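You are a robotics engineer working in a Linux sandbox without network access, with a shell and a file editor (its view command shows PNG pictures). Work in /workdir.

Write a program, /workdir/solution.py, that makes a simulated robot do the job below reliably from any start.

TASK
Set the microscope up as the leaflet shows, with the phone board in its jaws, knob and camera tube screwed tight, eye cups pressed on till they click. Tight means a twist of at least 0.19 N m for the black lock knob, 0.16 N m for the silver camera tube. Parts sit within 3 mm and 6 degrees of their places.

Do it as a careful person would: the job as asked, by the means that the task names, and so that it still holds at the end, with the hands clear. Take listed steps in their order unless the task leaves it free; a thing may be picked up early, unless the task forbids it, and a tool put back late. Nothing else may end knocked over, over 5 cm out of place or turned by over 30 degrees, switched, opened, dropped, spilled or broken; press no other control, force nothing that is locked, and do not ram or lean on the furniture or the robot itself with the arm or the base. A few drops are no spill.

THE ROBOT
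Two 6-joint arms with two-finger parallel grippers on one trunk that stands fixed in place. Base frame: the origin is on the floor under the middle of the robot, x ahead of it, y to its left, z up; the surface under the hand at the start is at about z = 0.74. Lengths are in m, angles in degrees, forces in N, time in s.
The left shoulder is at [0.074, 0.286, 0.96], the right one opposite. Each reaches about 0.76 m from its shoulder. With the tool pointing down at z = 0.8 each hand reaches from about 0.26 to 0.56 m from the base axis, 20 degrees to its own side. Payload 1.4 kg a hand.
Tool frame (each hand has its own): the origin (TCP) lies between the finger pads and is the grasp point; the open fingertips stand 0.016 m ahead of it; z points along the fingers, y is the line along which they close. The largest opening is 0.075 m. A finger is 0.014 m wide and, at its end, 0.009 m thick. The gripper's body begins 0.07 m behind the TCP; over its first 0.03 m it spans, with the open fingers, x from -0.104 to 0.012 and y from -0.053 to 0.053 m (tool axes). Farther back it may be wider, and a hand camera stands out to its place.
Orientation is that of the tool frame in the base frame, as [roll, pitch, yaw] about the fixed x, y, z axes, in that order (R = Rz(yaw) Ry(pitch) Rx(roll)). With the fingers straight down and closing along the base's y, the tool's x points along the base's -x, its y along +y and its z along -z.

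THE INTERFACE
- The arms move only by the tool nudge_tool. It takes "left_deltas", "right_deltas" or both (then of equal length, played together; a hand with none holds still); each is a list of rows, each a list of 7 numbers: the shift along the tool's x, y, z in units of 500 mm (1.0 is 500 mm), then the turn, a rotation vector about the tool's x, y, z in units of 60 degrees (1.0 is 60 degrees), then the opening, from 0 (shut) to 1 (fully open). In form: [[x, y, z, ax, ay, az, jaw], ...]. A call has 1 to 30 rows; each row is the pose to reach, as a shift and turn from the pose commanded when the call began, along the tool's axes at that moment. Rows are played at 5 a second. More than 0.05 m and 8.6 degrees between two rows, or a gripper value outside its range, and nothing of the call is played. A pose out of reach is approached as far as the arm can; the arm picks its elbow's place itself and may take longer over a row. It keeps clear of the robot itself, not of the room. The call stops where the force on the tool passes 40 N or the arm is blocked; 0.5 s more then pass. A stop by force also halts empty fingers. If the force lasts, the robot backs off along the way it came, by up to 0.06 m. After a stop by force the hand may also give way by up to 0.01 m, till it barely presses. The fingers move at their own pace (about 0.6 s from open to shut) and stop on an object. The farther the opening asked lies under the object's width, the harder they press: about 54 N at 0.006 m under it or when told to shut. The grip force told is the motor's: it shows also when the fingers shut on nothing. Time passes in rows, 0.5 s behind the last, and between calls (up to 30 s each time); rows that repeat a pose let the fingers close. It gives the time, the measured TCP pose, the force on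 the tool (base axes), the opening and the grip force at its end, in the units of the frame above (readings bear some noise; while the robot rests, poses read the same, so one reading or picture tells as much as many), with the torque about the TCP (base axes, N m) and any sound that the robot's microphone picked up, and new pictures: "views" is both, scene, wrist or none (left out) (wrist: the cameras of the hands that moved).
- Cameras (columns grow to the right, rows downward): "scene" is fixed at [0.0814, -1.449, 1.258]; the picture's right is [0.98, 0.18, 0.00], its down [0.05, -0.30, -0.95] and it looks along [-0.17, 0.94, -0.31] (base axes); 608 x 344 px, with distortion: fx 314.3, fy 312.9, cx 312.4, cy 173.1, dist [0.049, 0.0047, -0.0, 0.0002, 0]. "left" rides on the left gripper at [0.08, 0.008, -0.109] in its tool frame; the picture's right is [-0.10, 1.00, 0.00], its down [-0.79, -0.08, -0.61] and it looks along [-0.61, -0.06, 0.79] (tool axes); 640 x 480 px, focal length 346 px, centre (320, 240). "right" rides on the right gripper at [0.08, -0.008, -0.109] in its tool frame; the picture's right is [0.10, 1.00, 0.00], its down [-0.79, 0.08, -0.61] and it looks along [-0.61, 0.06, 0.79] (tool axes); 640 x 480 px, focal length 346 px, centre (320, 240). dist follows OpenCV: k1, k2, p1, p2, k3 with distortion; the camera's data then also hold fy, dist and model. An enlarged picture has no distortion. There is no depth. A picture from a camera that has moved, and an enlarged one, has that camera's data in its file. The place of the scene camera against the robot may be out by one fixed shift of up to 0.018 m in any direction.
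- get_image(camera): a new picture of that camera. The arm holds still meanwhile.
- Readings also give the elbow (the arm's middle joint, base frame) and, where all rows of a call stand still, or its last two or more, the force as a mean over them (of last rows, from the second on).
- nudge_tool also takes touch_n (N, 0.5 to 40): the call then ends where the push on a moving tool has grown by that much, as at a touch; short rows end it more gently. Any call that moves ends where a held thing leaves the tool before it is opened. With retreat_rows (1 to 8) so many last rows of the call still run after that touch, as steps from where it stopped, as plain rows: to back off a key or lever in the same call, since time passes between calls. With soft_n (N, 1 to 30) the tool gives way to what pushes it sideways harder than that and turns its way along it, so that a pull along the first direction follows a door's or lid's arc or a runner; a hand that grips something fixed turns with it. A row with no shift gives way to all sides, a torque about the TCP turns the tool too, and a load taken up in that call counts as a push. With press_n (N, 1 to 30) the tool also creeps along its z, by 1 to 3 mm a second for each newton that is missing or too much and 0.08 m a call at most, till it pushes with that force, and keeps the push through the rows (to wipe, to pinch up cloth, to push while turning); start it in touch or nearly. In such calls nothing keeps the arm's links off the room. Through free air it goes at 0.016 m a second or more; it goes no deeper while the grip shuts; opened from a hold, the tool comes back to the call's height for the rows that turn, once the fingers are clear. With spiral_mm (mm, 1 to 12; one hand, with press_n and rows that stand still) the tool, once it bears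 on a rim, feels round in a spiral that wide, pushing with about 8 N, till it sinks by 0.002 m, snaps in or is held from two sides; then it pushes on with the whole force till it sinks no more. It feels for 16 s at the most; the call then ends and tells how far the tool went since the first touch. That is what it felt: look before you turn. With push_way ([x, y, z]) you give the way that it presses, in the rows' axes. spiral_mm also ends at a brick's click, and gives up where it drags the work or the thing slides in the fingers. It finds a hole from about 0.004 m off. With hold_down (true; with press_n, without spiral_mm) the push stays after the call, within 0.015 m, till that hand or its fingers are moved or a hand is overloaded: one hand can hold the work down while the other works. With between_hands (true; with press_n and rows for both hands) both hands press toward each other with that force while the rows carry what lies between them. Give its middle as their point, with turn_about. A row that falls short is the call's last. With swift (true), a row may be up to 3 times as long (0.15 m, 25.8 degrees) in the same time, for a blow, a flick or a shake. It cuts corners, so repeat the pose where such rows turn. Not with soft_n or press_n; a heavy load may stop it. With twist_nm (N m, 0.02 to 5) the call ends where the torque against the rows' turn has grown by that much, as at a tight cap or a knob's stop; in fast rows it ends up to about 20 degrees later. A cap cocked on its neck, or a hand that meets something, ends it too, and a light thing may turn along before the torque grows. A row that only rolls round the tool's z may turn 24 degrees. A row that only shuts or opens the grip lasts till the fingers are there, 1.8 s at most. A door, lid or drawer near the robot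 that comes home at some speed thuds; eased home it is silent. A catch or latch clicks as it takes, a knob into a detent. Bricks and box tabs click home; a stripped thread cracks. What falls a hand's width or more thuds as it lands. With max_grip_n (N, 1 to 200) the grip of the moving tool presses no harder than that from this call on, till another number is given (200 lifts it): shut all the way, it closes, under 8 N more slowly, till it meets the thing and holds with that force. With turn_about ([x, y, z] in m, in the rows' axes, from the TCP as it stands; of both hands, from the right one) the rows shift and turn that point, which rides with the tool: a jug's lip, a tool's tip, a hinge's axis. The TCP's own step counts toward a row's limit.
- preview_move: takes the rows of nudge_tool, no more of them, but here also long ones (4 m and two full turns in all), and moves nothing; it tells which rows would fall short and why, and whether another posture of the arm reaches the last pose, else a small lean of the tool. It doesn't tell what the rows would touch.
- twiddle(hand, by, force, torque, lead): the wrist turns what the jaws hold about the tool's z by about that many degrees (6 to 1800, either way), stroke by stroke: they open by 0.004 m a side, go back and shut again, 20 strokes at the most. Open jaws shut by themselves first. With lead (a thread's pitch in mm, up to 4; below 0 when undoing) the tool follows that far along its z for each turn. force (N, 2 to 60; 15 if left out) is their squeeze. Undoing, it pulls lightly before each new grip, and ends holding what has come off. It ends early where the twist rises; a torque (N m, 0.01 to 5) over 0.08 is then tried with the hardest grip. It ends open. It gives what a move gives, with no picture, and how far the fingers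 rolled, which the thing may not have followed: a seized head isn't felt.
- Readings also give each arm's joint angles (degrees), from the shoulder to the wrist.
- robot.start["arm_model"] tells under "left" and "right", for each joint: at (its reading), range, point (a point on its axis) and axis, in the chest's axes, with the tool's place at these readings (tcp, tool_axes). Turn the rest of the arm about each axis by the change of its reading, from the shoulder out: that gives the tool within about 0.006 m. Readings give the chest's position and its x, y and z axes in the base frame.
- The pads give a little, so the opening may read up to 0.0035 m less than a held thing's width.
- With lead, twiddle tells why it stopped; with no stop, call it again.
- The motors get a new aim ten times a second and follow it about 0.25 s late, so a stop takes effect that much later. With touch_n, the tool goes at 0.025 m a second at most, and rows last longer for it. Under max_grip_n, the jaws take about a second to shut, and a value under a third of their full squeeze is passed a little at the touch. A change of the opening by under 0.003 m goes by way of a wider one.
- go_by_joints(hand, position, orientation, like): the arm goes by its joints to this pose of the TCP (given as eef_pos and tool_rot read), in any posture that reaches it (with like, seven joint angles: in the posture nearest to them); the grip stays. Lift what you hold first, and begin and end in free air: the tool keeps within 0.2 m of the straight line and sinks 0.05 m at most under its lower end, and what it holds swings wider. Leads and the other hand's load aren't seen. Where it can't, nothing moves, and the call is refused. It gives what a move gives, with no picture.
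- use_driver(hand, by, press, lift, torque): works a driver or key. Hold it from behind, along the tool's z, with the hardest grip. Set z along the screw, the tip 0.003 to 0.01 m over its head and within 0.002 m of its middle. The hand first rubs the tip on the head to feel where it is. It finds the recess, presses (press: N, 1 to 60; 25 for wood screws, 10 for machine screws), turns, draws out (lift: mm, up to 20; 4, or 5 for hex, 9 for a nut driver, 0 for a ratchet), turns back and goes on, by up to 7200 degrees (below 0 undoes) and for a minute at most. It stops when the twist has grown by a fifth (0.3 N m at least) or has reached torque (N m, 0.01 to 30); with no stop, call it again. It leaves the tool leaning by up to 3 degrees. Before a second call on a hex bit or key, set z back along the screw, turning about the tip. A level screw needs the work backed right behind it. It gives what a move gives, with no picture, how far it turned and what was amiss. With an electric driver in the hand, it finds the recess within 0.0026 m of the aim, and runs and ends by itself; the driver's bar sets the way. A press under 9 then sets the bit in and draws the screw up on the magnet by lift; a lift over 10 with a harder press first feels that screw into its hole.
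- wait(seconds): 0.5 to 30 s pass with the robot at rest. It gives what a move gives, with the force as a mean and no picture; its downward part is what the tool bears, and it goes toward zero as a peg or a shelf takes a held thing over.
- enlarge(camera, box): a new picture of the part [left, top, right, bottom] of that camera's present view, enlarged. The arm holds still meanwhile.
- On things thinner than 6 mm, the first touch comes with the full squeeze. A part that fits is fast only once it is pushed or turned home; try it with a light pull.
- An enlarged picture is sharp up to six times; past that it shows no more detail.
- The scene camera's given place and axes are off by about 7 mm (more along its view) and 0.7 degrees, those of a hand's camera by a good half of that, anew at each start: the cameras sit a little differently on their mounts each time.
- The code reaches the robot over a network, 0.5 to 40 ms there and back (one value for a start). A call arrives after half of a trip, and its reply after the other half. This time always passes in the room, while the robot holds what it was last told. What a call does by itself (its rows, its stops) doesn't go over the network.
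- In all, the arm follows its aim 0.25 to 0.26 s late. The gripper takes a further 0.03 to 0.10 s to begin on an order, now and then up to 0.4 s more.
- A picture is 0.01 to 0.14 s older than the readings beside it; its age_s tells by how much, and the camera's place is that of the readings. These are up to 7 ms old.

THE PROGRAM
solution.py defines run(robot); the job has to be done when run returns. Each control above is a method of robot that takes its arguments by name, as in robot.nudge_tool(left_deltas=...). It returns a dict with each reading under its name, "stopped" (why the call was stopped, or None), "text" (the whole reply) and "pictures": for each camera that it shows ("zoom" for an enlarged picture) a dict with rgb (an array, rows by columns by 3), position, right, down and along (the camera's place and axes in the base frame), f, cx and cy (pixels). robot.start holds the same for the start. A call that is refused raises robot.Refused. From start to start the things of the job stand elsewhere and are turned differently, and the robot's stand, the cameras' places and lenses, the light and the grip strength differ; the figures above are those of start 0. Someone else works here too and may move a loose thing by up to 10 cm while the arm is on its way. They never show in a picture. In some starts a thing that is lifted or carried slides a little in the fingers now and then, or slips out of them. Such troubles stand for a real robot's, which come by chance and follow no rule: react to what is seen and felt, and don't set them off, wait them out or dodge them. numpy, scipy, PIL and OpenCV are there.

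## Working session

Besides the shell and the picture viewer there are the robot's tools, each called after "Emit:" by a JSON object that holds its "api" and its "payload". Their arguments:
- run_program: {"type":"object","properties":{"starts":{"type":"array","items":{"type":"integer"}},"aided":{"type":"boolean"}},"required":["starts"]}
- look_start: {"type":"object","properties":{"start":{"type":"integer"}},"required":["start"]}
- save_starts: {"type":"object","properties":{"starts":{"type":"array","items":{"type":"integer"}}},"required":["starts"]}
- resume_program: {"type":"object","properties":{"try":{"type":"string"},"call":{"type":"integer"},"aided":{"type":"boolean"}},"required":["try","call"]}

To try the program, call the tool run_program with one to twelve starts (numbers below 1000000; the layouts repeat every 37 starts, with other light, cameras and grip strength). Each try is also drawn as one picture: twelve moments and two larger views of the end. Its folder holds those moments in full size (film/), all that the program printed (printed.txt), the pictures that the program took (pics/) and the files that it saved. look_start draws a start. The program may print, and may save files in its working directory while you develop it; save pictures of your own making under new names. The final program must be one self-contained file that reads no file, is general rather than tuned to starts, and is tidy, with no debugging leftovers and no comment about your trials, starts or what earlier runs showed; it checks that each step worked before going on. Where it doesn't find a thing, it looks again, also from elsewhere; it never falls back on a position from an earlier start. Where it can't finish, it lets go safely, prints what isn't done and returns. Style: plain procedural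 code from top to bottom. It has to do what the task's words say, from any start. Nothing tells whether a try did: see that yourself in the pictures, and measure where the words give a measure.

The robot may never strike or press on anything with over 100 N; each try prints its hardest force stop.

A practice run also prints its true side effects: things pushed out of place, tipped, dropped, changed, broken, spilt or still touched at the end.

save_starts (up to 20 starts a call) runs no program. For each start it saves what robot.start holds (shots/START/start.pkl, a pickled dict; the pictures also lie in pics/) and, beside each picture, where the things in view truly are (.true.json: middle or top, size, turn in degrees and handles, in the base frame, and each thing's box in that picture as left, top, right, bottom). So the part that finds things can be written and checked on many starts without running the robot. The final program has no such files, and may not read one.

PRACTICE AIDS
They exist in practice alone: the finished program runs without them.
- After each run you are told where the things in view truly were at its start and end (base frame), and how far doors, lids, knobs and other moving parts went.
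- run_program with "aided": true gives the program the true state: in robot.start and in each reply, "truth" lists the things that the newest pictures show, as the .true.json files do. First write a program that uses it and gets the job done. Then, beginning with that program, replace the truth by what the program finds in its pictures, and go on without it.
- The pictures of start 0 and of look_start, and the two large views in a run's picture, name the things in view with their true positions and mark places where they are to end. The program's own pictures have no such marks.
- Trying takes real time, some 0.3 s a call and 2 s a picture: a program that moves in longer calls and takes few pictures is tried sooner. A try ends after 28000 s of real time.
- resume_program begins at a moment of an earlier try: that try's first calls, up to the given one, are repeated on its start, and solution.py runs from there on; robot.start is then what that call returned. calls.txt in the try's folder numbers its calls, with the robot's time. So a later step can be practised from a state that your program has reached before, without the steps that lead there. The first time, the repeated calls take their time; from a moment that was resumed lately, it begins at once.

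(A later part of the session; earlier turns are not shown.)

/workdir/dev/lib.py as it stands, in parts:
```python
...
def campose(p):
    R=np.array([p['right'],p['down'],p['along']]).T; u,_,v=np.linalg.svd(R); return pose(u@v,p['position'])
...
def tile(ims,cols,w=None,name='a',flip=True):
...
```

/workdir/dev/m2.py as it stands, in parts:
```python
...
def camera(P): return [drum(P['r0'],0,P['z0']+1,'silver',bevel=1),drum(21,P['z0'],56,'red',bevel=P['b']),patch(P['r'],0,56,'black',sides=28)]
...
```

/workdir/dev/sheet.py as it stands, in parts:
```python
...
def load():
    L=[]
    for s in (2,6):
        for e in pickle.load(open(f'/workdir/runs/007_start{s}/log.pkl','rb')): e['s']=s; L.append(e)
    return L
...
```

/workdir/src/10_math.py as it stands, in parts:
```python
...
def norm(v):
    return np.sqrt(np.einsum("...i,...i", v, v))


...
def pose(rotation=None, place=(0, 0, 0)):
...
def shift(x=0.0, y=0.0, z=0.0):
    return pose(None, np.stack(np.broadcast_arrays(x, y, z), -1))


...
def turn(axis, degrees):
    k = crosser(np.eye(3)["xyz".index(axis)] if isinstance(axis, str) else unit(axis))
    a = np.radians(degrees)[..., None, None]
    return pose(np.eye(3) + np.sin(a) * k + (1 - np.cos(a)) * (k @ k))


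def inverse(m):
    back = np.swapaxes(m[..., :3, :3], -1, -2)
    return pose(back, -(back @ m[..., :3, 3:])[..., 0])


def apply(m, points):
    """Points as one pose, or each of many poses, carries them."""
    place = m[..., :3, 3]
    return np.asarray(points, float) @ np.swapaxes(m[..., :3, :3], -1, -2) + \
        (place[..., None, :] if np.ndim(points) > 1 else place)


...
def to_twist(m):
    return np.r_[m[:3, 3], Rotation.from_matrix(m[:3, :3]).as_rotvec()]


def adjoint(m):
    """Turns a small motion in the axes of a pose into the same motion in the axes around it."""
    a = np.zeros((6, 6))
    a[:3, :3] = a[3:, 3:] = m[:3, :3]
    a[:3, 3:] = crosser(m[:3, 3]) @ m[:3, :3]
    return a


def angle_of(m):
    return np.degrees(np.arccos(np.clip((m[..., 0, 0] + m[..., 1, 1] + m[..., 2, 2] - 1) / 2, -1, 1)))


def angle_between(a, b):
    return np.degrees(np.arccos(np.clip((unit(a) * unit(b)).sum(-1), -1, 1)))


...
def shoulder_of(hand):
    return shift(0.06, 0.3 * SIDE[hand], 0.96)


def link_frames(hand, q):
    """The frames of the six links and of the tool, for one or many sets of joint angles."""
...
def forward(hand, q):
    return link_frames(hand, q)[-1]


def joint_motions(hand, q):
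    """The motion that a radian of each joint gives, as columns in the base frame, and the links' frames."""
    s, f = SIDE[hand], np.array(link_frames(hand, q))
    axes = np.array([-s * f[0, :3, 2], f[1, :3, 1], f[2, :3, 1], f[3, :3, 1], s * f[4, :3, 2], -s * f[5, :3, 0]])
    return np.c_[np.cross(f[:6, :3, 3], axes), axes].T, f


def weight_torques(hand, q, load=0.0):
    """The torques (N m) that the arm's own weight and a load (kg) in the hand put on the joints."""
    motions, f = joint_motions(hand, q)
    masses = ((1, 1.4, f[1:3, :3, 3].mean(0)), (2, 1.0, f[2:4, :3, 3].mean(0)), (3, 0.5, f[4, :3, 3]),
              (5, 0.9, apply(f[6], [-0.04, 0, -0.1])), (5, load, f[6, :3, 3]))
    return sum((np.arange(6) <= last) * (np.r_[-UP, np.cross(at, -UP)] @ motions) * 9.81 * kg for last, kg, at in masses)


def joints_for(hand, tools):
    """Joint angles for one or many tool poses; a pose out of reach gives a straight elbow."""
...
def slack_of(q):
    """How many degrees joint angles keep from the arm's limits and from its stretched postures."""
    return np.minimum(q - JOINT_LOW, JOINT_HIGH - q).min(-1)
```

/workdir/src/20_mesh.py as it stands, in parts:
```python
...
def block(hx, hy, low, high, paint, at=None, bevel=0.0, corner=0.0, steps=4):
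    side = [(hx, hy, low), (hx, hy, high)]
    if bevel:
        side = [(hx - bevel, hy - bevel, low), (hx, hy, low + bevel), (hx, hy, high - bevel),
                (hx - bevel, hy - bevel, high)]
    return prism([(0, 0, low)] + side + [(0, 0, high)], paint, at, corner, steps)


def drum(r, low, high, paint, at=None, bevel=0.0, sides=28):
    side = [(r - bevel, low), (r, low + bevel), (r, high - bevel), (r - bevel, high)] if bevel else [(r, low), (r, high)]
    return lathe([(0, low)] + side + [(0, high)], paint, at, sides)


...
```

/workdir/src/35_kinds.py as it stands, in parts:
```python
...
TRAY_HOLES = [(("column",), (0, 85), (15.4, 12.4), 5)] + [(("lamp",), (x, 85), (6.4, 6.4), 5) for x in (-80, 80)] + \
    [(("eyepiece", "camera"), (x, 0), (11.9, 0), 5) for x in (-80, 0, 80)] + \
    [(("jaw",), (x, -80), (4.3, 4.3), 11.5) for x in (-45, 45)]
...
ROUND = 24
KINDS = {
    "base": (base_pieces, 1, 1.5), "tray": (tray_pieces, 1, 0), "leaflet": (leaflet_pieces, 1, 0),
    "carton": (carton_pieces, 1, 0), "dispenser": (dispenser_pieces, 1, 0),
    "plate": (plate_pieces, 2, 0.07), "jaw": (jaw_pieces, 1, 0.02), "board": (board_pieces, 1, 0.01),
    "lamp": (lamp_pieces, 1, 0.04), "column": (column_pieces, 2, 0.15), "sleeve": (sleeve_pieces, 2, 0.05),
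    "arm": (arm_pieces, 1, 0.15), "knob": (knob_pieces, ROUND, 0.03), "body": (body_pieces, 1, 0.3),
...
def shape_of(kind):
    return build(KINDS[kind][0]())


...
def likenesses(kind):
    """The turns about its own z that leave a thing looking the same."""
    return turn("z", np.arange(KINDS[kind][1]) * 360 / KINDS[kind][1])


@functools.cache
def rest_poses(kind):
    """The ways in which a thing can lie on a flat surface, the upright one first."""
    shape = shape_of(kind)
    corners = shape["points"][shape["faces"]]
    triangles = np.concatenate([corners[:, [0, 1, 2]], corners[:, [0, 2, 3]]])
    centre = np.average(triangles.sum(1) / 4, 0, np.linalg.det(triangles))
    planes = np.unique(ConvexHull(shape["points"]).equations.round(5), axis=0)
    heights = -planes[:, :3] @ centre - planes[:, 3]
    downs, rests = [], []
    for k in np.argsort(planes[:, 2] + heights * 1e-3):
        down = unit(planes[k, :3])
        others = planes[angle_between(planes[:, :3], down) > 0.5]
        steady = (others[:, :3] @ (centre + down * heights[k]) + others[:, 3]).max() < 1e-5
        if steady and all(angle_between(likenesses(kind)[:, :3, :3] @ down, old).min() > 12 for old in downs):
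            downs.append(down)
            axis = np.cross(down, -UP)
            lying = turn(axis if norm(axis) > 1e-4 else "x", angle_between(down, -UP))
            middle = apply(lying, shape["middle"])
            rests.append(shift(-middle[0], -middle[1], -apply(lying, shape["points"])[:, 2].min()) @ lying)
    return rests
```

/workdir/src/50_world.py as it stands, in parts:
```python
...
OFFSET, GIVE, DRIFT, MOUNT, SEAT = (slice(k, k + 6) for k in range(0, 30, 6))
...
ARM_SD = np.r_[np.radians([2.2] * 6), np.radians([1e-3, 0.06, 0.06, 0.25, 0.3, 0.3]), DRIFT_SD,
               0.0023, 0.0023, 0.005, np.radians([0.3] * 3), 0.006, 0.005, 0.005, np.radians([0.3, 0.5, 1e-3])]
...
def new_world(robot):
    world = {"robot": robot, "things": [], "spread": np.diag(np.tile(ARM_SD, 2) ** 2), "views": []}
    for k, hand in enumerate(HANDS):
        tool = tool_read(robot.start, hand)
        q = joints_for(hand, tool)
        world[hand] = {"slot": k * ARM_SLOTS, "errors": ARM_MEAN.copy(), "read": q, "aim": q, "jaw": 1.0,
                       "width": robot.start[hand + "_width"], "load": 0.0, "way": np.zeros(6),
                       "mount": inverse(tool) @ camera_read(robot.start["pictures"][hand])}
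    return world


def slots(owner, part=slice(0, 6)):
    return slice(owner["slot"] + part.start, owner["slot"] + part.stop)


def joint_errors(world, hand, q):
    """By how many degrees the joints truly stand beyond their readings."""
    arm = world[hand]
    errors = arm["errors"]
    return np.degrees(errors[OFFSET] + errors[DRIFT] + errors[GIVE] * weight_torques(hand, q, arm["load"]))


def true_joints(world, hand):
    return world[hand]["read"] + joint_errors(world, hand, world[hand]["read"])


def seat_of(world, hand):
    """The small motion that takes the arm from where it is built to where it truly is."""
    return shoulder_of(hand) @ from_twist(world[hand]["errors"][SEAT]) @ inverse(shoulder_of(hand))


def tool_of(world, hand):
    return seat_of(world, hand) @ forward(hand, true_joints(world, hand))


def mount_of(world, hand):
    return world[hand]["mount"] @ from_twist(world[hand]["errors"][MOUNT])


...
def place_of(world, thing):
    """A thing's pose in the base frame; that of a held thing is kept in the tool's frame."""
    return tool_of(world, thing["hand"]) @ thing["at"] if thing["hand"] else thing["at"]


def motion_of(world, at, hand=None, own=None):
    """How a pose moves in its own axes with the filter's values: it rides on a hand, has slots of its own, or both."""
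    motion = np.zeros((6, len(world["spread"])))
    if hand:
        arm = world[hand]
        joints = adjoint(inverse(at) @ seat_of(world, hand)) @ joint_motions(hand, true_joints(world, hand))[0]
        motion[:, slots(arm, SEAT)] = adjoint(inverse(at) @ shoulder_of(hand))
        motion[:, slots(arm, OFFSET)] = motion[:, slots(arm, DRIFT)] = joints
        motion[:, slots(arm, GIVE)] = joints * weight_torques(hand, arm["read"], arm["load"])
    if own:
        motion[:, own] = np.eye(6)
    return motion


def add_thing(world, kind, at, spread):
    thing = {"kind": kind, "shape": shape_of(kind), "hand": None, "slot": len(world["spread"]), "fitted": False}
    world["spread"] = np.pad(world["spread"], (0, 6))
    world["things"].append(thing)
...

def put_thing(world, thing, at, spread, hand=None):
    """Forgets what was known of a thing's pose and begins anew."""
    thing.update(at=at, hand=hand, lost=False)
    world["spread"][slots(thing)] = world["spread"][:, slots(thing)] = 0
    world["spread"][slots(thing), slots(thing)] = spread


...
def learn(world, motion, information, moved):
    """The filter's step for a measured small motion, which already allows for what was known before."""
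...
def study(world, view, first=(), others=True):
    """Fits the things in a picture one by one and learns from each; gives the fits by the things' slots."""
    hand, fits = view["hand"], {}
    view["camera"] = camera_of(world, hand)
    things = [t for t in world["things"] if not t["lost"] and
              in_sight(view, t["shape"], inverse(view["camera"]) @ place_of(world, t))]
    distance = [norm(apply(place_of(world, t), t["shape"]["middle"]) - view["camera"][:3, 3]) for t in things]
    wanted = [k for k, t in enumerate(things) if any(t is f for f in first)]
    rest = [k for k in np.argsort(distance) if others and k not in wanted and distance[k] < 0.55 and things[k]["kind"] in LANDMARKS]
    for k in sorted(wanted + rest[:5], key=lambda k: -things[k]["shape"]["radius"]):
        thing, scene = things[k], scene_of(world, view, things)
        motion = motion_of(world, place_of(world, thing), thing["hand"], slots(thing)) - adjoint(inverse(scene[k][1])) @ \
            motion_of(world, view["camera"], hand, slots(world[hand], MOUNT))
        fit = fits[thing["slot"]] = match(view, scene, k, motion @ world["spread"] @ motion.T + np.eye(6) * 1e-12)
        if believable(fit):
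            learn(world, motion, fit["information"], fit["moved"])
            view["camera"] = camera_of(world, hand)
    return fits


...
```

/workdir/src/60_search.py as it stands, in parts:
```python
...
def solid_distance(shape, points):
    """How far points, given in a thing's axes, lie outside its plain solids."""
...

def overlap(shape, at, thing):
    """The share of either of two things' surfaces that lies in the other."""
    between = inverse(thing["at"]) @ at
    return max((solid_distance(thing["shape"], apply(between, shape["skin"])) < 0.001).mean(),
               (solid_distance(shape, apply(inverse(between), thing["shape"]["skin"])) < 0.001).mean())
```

View /workdir/tmp/a.png

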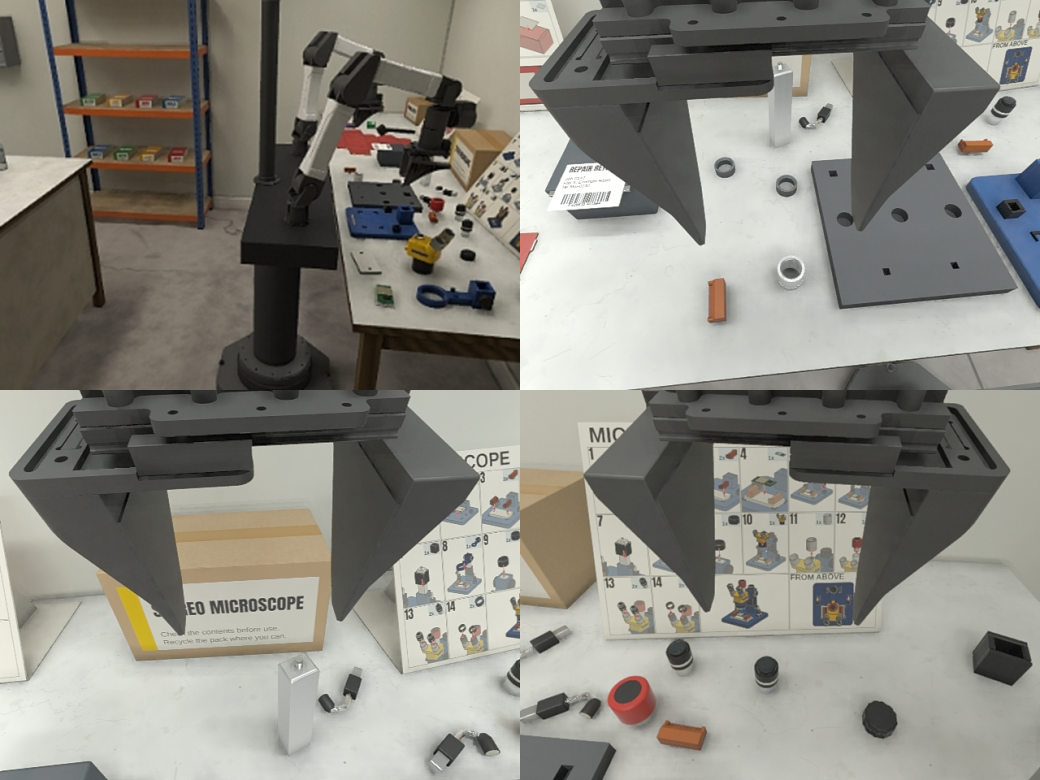

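```bash
cd /workdir && python - <<'E'
import re
s=open('src/50_world.py').read()
s=s.replace('''    world = {"robot": robot, "things": [], "spread": np.diag(np.tile(ARM_SD, 2) ** 2), "views": []}''','''    world = {"robot": robot, "things": [], "spread": np.diag(np.tile(ARM_SD, 2) ** 2)}''')
s=s.replace('''"width": robot.start[hand + "_width"], "load": 0.0, "way": np.zeros(6),''','''"width": robot.start[hand + "_width"], "load": 0.0, "adrift": True,''')
s=s.replace('''    """A thing's pose in the base frame; that of a held thing is kept in the tool's frame."""
    return tool_of(world, thing["hand"]) @ thing["at"] if thing["hand"] else thing["at"]


def motion_of(world, at, hand=None, own=None):
    """How a pose moves in its own axes with the filter's values: it rides on a hand, has slots of its own, or both."""
    motion = np.zeros((6, len(world["spread"])))
    if hand:
        arm = world[hand]
        joints = adjoint(inverse(at) @ seat_of(world, hand)) @ joint_motions(hand, true_joints(world, hand))[0]
        motion[:, slots(arm, SEAT)] = adjoint(inverse(at) @ shoulder_of(hand))
        motion[:, slots(arm, OFFSET)] = motion[:, slots(arm, DRIFT)] = joints
        motion[:, slots(arm, GIVE)] = joints * weight_torques(hand, arm["read"], arm["load"])
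    if own:
        motion[:, own] = np.eye(6)
    return motion


def add_thing(world, kind, at, spread):
    thing = {"kind": kind, "shape": shape_of(kind), "hand": None, "slot": len(world["spread"]), "fitted": False}
''','''    """The pose in the base frame of a tool, or of a thing, whose own pose is kept relative to what it is on."""
    if thing in HANDS:
        return tool_of(world, thing)
    return place_of(world, thing["on"]) @ thing["at"] if thing["on"] else thing["at"]


def motion_of(world, thing):
    """How a tool or a thing moves, in its own axes, with the filter's values."""
    motion = np.zeros((6, len(world["spread"])))
    if thing in HANDS:
        arm, back = world[thing], inverse(tool_of(world, thing))
        joints = adjoint(back @ seat_of(world, thing)) @ joint_motions(thing, true_joints(world, thing))[0]
        motion[:, slots(arm, SEAT)] = adjoint(back @ shoulder_of(thing))
        motion[:, slots(arm, OFFSET)] = motion[:, slots(arm, DRIFT)] = joints
        motion[:, slots(arm, GIVE)] = joints * weight_torques(thing, arm["read"], arm["load"])
        return motion
    if thing["on"]:
        motion = adjoint(inverse(thing["at"])) @ motion_of(world, thing["on"])
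    motion[:, slots(thing)] = np.eye(6)
    return motion


def camera_motion(world, hand):
    motion = adjoint(inverse(mount_of(world, hand))) @ motion_of(world, hand)
    motion[:, slots(world[hand], MOUNT)] = np.eye(6)
    return motion


def add_thing(world, kind, at, spread):
    thing = {"slot": len(world["spread"]), "kind": kind, "shape": shape_of(kind), "fitted": False}
''')
s=s.replace('''def put_thing(world, thing, at, spread, hand=None):
    """Forgets what was known of a thing's pose and begins anew."""
    thing.update(at=at, hand=hand, lost=False)
    world["spread"][slots(thing)] = world["spread"][:, slots(thing)] = 0
    world["spread"][slots(thing), slots(thing)] = spread
''','''def put_thing(world, thing, at, spread, on=None):
    """Forgets what was known of a thing's pose and begins anew."""
    thing.update(at=at, on=on, lost=False)
    world["spread"][slots(thing)] = world["spread"][:, slots(thing)] = 0
    world["spread"][slots(thing), slots(thing)] = spread


def hand_over(world, thing, on):
    """From now on a thing rides on this hand or thing, or on none, from where it is believed to be."""
    place, motion = place_of(world, thing), motion_of(world, thing)
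    thing.update(on=on, at=inverse(place_of(world, on)) @ place if on else place)
    if on:
        motion -= adjoint(inverse(thing["at"])) @ motion_of(world, on)
    world["spread"][slots(thing)] = motion @ world["spread"]
    world["spread"][:, slots(thing)] = world["spread"] @ motion.T


def suppose(world, thing, at, spread):
    """Takes in that a thing must be near this pose, as far as the spread, in the pose's axes, says."""
    motion = np.zeros((6, len(world["spread"])))
    motion[:, slots(thing)] = np.eye(6)
    before = world["spread"][slots(thing), slots(thing)]
    learn(world, motion, np.linalg.inv(spread), before @ np.linalg.solve(before + spread, to_twist(inverse(thing["at"]) @ at)))
''')
s=s.replace('''        motion = motion_of(world, place_of(world, thing), thing["hand"], slots(thing)) - adjoint(inverse(scene[k][1])) @ \\
            motion_of(world, view["camera"], hand, slots(world[hand], MOUNT))
''','''        motion = motion_of(world, thing) - adjoint(inverse(scene[k][1])) @ camera_motion(world, hand)
''')
s=s.replace("wanted = [k for k, t in enumerate(things) if any(t is f for f in first)]","wanted = [k for k, t in enumerate(things) if t in first]")
open('src/50_world.py','w').write(s)
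s=open('src/60_search.py').read()
s=s.replace('''def overlap(shape, at, thing):
    """The share of either of two things' surfaces that lies in the other."""
    between = inverse(thing["at"]) @ at
''','''def overlap(world, shape, at, thing):
    """The share of either of two things' surfaces that lies in the other."""
    between = inverse(place_of(world, thing)) @ at
    if norm(apply(between, shape["middle"]) - thing["shape"]["middle"]) > shape["radius"] + thing["shape"]["radius"]:
        return 0.0
''')
open('src/60_search.py','w').write(s)
E
cat > src/70_plan.py <<'E'


# ----------------------------------------------------------------------------------------------
# Planning: room for the arm, ways through the air, grasps, and stops on the way to change the grip
# ----------------------------------------------------------------------------------------------

OPENING = 0.075
PARK = np.array([-62.0, -25.0, 140.0, 20.0, 90.0, 0.0])
TRUNK = [block(125, 420, 0, 900, "black"), drum(45, 900, 1700, "black", mm(-30))]
# Balls (link, x, y, z, radius) that enclose the arm, the gripper's body and the camera.
ARM_BALLS = [(1, 0, 0, z, 55) for z in (130, 200, 264)] + [(2, x, 0, 60, 50) for x in (60, 120, 180, 245)] + \
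    [(4, 0, 0, z, 42) for z in (0, 35)] + [(6, -44, 0, z, 40) for z in (-130, -105)] + \
    [(6, x, y, -82, 24) for x in (-84, -58, -32, -7) for y in (-38, -13, 13, 38)] + \
    [(6, x, y, -66, 6) for x in (-101, 9) for y in (-54, 54)] + [(6, 80, 0, -114, 28), (6, 50, 0, -122, 20), (6, 20, 0, -125, 20)]
# Where the fingers may close on a thing: the point between them, the line of closing, the width and a price.
GRIPS = {
    "plate": [((0, 0, 6), "y", 56, 0)],
    "jaw": [((-3, 0, 19), "y", 46, 0), ((0, 0, 15.5), "x", 20, 0.2), ((-3, 0, 23), "x", 14, 0.6)],
    "board": [((-2, 0, 1.5), "y", 36, 0)],
    "lamp": [((0, 0, z), line, 18, 0) for z in (38, 29) for line in "xy"],
    "column": [((0, 0, z), line, width, price) for z, price in ((122, 0), (85, 0.2)) for line, width in (("x", 30), ("y", 24))],
    "sleeve": [((0, 0, 36), "x", 46, 0), ((0, 0, 36), "y", 40, 0)],
    "arm": [((0, 0, 38), "y", 40.2, 0), ((0, -38, 10), "x", 30, 0.3)],
    "knob": [((0, 0, 10.5), "y", 36.6, 0)],
    "body": [((0, 8, 72), "x", 56, 0), ((0, 22, 72), "x", 56, 0.3)],
    "tube": [((0, 0, 21), "y", 33.8, 0)],
    "camera": [((0, 0, 41), "y", 42, 0)],
    "eyepiece": [((0, 0, 36), "y", 30, 0)],
    "cup": [((0, 0, 8), "y", 34, 0)],
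}
BACK_OFF = 0.045
NEVER = 1e3


def reading_for(world, hand, tools):
    """The joint readings at which the tool truly has these poses."""
    q = joints_for(hand, inverse(seat_of(world, hand)) @ tools)
    return q - joint_errors(world, hand, np.median(q.reshape(-1, 6), 0))


def frames_at(world, hand, q):
    """The true frames of the links and the tool at these joint readings."""
    return seat_of(world, hand) @ np.array(link_frames(hand, q + joint_errors(world, hand, np.median(q.reshape(-1, 6), 0))))


def held_by(world, hand):
    return next((thing for thing in world["things"] if thing["on"] == hand), None)


def loose_width(width):
    return np.minimum(width + 0.016, OPENING)


@functools.cache
def finger_points():
    """Points on the skin of the shut fingers, and to which side each goes as they open."""
    heights, backs, thicks = np.array(FINGER, float).T
    points = []
    for z in (16.3, 10, 2, -8, -20, -33, -46, -58):
        back, thick = min(np.interp(z, heights, backs), -6), max(np.interp(z, heights, thicks), 7)
        points += [(x, y, z) for x in np.linspace(back, 6.5, int((6.5 - back) / 15) + 2) for y in (0.6, thick)]
    points = np.array(points) * MM
    return np.vstack([points, points * [1, -1, 1]]), np.repeat([[0, 0.5, 0], [0, -0.5, 0]], len(points), 0)


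def hand_balls(widths):
    """Centres in the tool's frame and radii of all that moves with the tool, at each of these openings."""
    points, sides = finger_points()
    balls = np.array([b[1:] for b in ARM_BALLS if b[0] == 6]) * MM
    centres = np.vstack([points, balls[:, :3]]) + np.reshape(widths, (-1, 1, 1)) * np.vstack([sides, 0 * balls[:, :3]])
    return centres, np.r_[np.clip(-0.08 * points[:, 2], 0, 0.004), balls[:, 3] + 0.003]


def arm_balls(world, hand, q, widths, carried=None):
    """Centres in the base frame and radii for the whole arm, with points of a carried thing, in many postures."""
    frames = frames_at(world, hand, q)
    centres, radii = hand_balls(widths)
    links = [b for b in ARM_BALLS if b[0] < 6]
    parts = [apply(frames[b[0]], np.array([b[1:4]]) * MM) for b in links] + [apply(frames[6], centres)]
    radii = np.r_[[b[4] * MM + 0.005 for b in links], radii]
    if carried is not None:
        parts.append(apply(frames[6], carried))
        radii = np.r_[radii, np.zeros(len(carried))]
    return np.concatenate(parts, 1), radii


def room_at(world, hand, q, widths, without=None, carried=None, far=0.04):
    """How far the arm keeps from everything in each of many postures, up to far."""
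    centres, radii = arm_balls(world, hand, q, widths, carried)
    room = np.minimum(centres[..., 2] - TABLE - radii, far)
    trunk = solid_distance({"solids": [piece["solid"] for piece in TRUNK]}, centres[:, 3:]) - radii[3:] - 0.01
    room[:, 3:] = np.minimum(room[:, 3:], trunk)
    other = HANDS[hand == "left"]
    others, sizes = arm_balls(world, other, world[other]["read"][None], OPENING)
    for centre, size in zip(others[0, sizes > 0.03], sizes[sizes > 0.03]):
        room = np.minimum(room, norm(centres - centre) - radii - size - 0.05)
    for thing in world["things"]:
        if thing is not without and not thing["lost"] and thing["on"] not in HANDS:
            at, shape = place_of(world, thing), thing["shape"]
            near = np.nonzero(norm(centres - apply(at, shape["middle"])) - radii < shape["radius"] + far)
            if len(near[0]):
                room[near] = np.minimum(room[near], solid_distance(shape, apply(inverse(at), centres[near])) - radii[near[1]])
    return room.min(1)


def carried_points(world, hand):
    thing = held_by(world, hand)
    return thing and apply(thing["at"], thing["shape"]["skin"][:150])


def rows_between(hand, a, b, step=0.03, angle=6.5):
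    """Postures on the straight line in joint space from one posture to another, a row's length apart."""
    tools = forward(hand, np.linspace(a, b, 13))
    steps = inverse(tools[:-1]) @ tools[1:]
    count = 12 * max(norm(steps[:, :3, 3]).max() / step, angle_of(steps).max() / angle)
    return np.linspace(a, b, int(count) + 2)[1:]


def find_route(world, hand, goal):
    """Rows from the present posture to the goal by way of two raised postures, with as much room as can be had."""
    start, width, carried = world[hand]["read"], world[hand]["width"], carried_points(world, hand)
    lifts = np.array([(0, -up, fold, up - fold, 0, 0) for up, fold in ((0, 0), (5, 0), (12, 0), (25, 0), (40, 15), (65, 30))])
    outs, ins = (np.clip(q + lifts, np.minimum(JOINT_LOW, q), np.maximum(JOINT_HIGH, q)) for q in (start, goal))
    ends = room_at(world, hand, np.array([start, goal]), width, carried=carried)
    tips = forward(hand, np.array([start, goal]))[:, :3, 3]

    def leg(a, b):
        if np.abs(a - b).max() < 0.01:
            return 0.0
        q = rows_between(hand, a, b, 0.012, 4)
        gone = norm(forward(hand, q)[:, None, :3, 3] - tips)
        room = room_at(world, hand, q, width, carried=carried)
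        wanted = np.minimum((ends - 0.002 + 0.25 * gone).min(1), 0.035)
        return len(q) + 4e3 * max((wanted - room).max(), 0) + NEVER * (room < np.minimum(wanted, 0.008) - 0.003).any()

    firsts, lasts = [leg(start, q) for q in outs], [leg(q, goal) for q in ins]
    best = (NEVER, None)
    for least, i, j in sorted((firsts[i] + lasts[j], i, j) for i in range(len(lifts)) for j in range(len(lifts))):
        if least + len(rows_between(hand, outs[i], ins[j], 0.012, 4)) < best[0]:
            best = min(best, (least + leg(outs[i], ins[j]), [start, outs[i], ins[j], goal]), key=lambda pair: pair[0])
    if best[1] is None:
        return None
    return np.vstack([goal[None][:0]] + [rows_between(hand, a, b) for a, b in zip(best[1], best[1][1:]) if np.abs(a - b).max() > 0.01])


@functools.cache
def grasps_of(kind):
    """Tool poses in a thing's frame at which the hand can hold it, with their widths and prices."""
    tools, widths, prices = [], [], []
    for point, line, width, price in GRIPS[kind]:
        for flip in (0, 180)[:1 + (KINDS[kind][1] == 1)]:
            for short, extra in ((0, 0), (6, 0.2), (10, 0.5), (12.5, 1.2)):
                tools.append(mm(*point) @ turn("z", flip + 90 * (line == "x")) @ turn("y", np.arange(0, 360, 7.5)) @ mm(z=-short))
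                widths += [width * MM] * 48
                prices += [price + extra] * 48
    tools, widths, prices = np.concatenate(tools), np.array(widths), np.array(prices)
    free = np.ones(len(tools), bool)
    for back, opening in ((0, widths), (0, loose_width(widths)), (0.015, loose_width(widths)), (0.03, loose_width(widths))):
        centres, radii = hand_balls(opening)
        radii[:len(finger_points()[0])] = 0
        free &= (solid_distance(shape_of(kind), apply(tools @ shift(z=-back), centres)) - radii).min(1) > 0
    return tools[free], widths[free], prices[free]


def station(at, host=None, travel=0.0, way=UP):
    """A place where a thing can be left: its pose there, what it goes into, how deep, and the way out."""
    return {"at": at, "host": host, "travel": travel, "way": way}


def posture_price(world, hand, tools):
    """A price for tool poses by how near they bring the arm to its limits and how far they lean."""
    q = reading_for(world, hand, tools)
    slack = slack_of(q)
    price = 3 / np.maximum(slack, 0.5) + 0.6 * (1 + tools[..., 2, 2]) + 0.012 * np.maximum(55 - q[..., 2], 0)
    return np.where(slack > 2, price, NEVER)


def station_prices(world, thing, hand, stop, grasps, widths, thorough):
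    """For each grasp, the price of having the thing at this station, and the tool's pose that is best for it."""
    tools = stop["at"] @ likenesses(thing["kind"]) @ grasps[:, None]
    prices = np.full(tools.shape[:2], NEVER)
    some = np.nonzero(tools[..., 2, 2] < 0.2)
    if len(some[0]):
        prices[some] = posture_price(world, hand, tools[some])
    some = np.nonzero(prices < NEVER)
    if thorough and len(some[0]):
        out = stop["way"] * (stop["travel"] + 0.02)
        for move, least in ((lambda t: t, 0.0015), (lambda t: pose(None, out) @ t, 0.005), (lambda t: t @ shift(z=-BACK_OFF), 0.005)):
            if len(some[0]):
                q = reading_for(world, hand, move(tools[some]))
                opening = widths[some[0]] + 0.008 if stop["host"] else loose_width(widths[some[0]])
                room = room_at(world, hand, q, opening, thing, far=0.012)
                prices[some] += np.where((room > least) & (slack_of(q) > 1), 0.002 / np.maximum(room, 0.001), NEVER)
                some = np.nonzero(prices < NEVER)
    return prices.min(1), tools[np.arange(len(tools)), prices.argmin(1)]


def free_spots(world, thing):
    """The roomiest places on the table in front of each shoulder and between them."""
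    spots = np.stack(np.meshgrid(np.arange(0.26, 0.5, 0.015), np.arange(-0.5, 0.46, 0.015), [TABLE + 0.003]), -1).reshape(-1, 3)
    room = np.full(len(spots), 0.07)
    for other in world["things"]:
        if other is not thing and not other["lost"] and other["on"] not in HANDS:
            room = np.minimum(room, solid_distance(other["shape"], apply(inverse(place_of(world, other)), spots)) - thing["shape"]["radius"])
    chosen = []
    for wish in ((0.36, -0.32), (0.34, -0.1), (0.34, 0.0), (0.34, 0.12), (0.36, 0.32)):
        best = (room - 0.15 * norm(spots[:, :2] - wish)).argmax()
        if room[best] > 0.006 and all(norm(spots[best] - spot) > 0.04 for spot in chosen):
            chosen.append(spots[best])
    return np.array(chosen).reshape(-1, 3) * [1, 1, 0] + [0, 0, TABLE]


def resting_stations(world, thing):
    """Where a thing can be set down to take it anew: on free table, or in a free hole of the tray."""
    kind, stops = thing["kind"], []
    for rest in rest_poses(kind, 14):
        alike = KINDS[kind][1] if abs(rest[2, 2]) > 0.999 else 1
        if kind != "board" and (alike > 1 or KINDS[kind][1] != ROUND or not stops):
            stops += [station(pose(None, spot) @ turn("z", spin) @ rest) for spot in free_spots(world, thing)
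                      for spin in np.arange(0, 360 / alike, 30)]
    for tray in (t for t in world["things"] if t["kind"] == "tray" and not t["lost"]):
        for kinds, at, _, foot in TRAY_HOLES:
            seat = tray["at"] @ mm(*at, foot)
            if kind in kinds and kind in ("lamp", "jaw") and \
                    all(t is thing or t is tray or overlap(world, thing["shape"], seat, t) == 0 for t in world["things"]):
                stops += [station(seat @ turn("z", spin), tray, (21 - foot) * MM) for spin in (0, 90, 180, 270)]
    return stops


def cheapest_way(prices, grip_prices, tolls, goals, first):
    """The legs (station, hand, grasp) of the cheapest way from station 0, or from a first hand and grasp, to a goal."""
    to_go, tables = np.where(goals, 0, NEVER), []
    for _ in range(4):
        tables.append(prices + (to_go + tolls)[:, None, None])
        onward = prices + grip_prices + tables[-1].min(0)
        to_go = np.minimum(to_go, onward.reshape(len(prices), -1).min(1))
    stop, legs = 0, []
    hand, grasp = first or np.unravel_index(onward[0].argmin(), onward[0].shape)
    price = tables[-1][:, hand, grasp].min() if first else onward[0].min()
    legs += [] if first else [(0, hand, grasp)]
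    while price < NEVER:
        stop = tables.pop()[:, hand, grasp].argmin()
        legs.append((stop, hand, grasp))
        if goals[stop]:
            break
        onward = prices[stop] + grip_prices + tables[-1].min(0)
        hand, grasp = np.unravel_index(onward.argmin(), onward.shape)
        legs.append((stop, hand, grasp))
    return price, legs


def next_move(world, thing, goals):
    """What to do next to bring a thing to one of the goals: hand, station, tool pose and width, or None."""
    grasps, widths, grip_prices = grasps_of(thing["kind"])
    first = None
    if thing["on"] in HANDS:
        first = HANDS.index(thing["on"]), len(grasps)
        grasps, widths = np.vstack([grasps, inverse(thing["at"])[None]]), np.r_[widths, thing["width"]]
        grip_prices = np.r_[grip_prices, NEVER]
    start = station(place_of(world, thing), travel=thing.get("sunk", 0.0))
    stops, prices, tools, best = [], [], [], (NEVER, [])
    for more in (lambda: [start] + goals, lambda: resting_stations(world, thing)):
        for stop in more():
            stops.append(stop)
            rough = [station_prices(world, thing, hand, stop, grasps, widths, False) for hand in HANDS]
            prices.append(np.array([r[0] for r in rough]) + NEVER * (stop is start and first is not None))
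            tools.append([None, None])
        ends = np.array([any(stop is goal for goal in goals) for stop in stops])
        tolls = np.where(ends, 0, [2.5 + (stop["host"] is not None) for stop in stops])
        tolls[0] = NEVER
        for _ in range(60):
            price, legs = cheapest_way(np.array(prices), grip_prices, tolls, ends, first)
            unsure = {(s, h) for s, h, _ in legs if tools[s][h] is None}
            if not unsure:
                best = min(best, (price, legs), key=lambda pair: pair[0])
                break
            for s, h in unsure:
                prices[s][h], tools[s][h] = station_prices(world, thing, HANDS[h], stops[s], grasps, widths, True)
        if best[0] < 5.5:
            break
    if best[0] >= NEVER:
        return None
    s, h, g = best[1][0]
    return {"hand": HANDS[h], "station": stops[s], "tool": tools[s][h][g], "width": widths[g], "price": best[0], "legs": best[1]}


def viewpoints(world, hand, target, distance, azimuth=0.0, tilt=20.0, roll=0.0):
    """Postures that show a point above the fingers in the hand's picture, the nearest to the wish first."""
    mount = mount_of(world, hand)
    way = target - shoulder_of(hand)[:3, 3]
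    far, around, lean, spin = (v.ravel() for v in np.meshgrid([1, 0.88, 0.76, 1.15], np.arange(-60, 61, 20.0),
                                                              np.arange(-10, 66, 5.0), [-40, -20, 0, 20, 40]))
    cameras = pose(None, target) @ turn("z", np.degrees(np.arctan2(way[1], way[0])) + azimuth + around) @ \
        turn("y", 180 - lean) @ turn("z", 90 + roll + spin) @ shift(z=-distance * far) @ turn("x", -20)
    q = reading_for(world, hand, cameras @ inverse(mount))
    price = 8 * np.abs(1 - far) + np.abs(around) / 40 + np.abs(lean - tilt) / 20 + np.abs(spin) / 40
    order = [k for k in np.argsort(price) if slack_of(q[k]) > 3][:120]
    if not order:
        return []
    return q[order][room_at(world, hand, q[order], world[hand]["width"], carried=carried_points(world, hand)) > 0.03]
E
python - <<'E'
s=open('/workdir/src/35_kinds.py').read()
s=s.replace('''def rest_poses(kind):
    """The ways in which a thing can lie on a flat surface, the upright one first."""''','''def rest_poses(kind, firmness=0):
    """The ways in which a thing can lie on a flat surface and stand a tip by so many degrees, upright first."""''')
s=s.replace('''        steady = (others[:, :3] @ (centre + down * heights[k]) + others[:, 3]).max() < 1e-5
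''','''        slants = np.sin(np.radians(angle_between(others[:, :3], down)))
        margin = (-(others[:, :3] @ (centre + down * heights[k]) + others[:, 3]) / np.maximum(slants, 1e-6)).min()
        steady = margin > heights[k] * np.tan(np.radians(firmness)) - 1e-5
''')
open('/workdir/src/35_kinds.py','w').write(s)
E
cd /workdir; python - <<'E'
import sys; sys.path.insert(0,'/workdir/dev')
from lib import *
for k in GRIPS:
    t=time.time(); g=grasps_of(k)
    print(k,len(g[0]),[round(angle_between(r[:3,2],UP)) for r in rest_poses(k)],[round(angle_between(r[:3,2],UP)) for r in rest_poses(k,14)],round(time.time()-t,1))
print(forward('left',PARK),forward('right',PARK))
d=pickle.load(open('shots/0/start.pkl','rb')); p=d['pictures']['scene']; C=campose(p)
for px in ((242,243),(336,243),(336,268)):
    u=np.array([150+px[0]*350/520,40+px[1]*260/390]); r=C[:3,:3]@np.r_[(u-[312.4,173.1])/314,1]
    for y in(-.4,-.45): print(px,C[:3,3]+r*(y-C[1,3])/r[1])
E
```

```text
plate 192 [0, 90, 90, 180] [0, 180] 0.1
jaw 776 [0, 26, 26, 44, 90, 90, 90, 90, 159, 180] [90, 90, 90, 90] 0.9
board 384 [0, 180] [0, 180] 0.3
lamp 1334 [69, 90, 90, 90] [90, 90, 90] 1.6
column 538 [0, 90, 90, 180] [90, 90] 0.5
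sleeve 384 [0, 90, 90, 180] [0, 90, 90, 180] 0.1
arm 339 [0, 89, 89, 90, 166] [0, 90, 166] 1.2
knob 192 [0, 90, 180] [0, 180] 0.1
body 367 [0, 60, 70, 70, 76, 81, 81, 111, 135, 135, 150, 150, 155] [0, 76] 1.2
tube 192 [0, 90, 180] [0, 180] 0.1
camera 192 [0, 90, 135, 180] [0, 180] 0.3
eyepiece 192 [0, 90, 180] [0, 180] 0.2
cup 192 [0, 90, 180] [0, 180] 0.1
[[-0.332  -0.8829  0.332   0.1983]
 [-0.6243  0.4695  0.6243  0.5601]
 [-0.7071  0.     -0.7071  0.9491]
 [ 0.      0.      0.      1.    ]] [[-0.332   0.8829  0.332   0.1983]
 [ 0.6243  0.4695 -0.6243 -0.5601]
 [-0.7071  0.     -0.7071  0.9491]
 [ 0.      0.      0.      1.    ]]
(242, 243) [-0.1034 -0.4     0.8009]
(242, 243) [-0.0946 -0.45    0.8227]
(336, 243) [ 0.1239 -0.4     0.818 ]
(336, 243) [ 0.1219 -0.45    0.8389]
(336, 268) [ 0.1279 -0.4     0.7533]
(336, 268) [ 0.1257 -0.45    0.7773]
```

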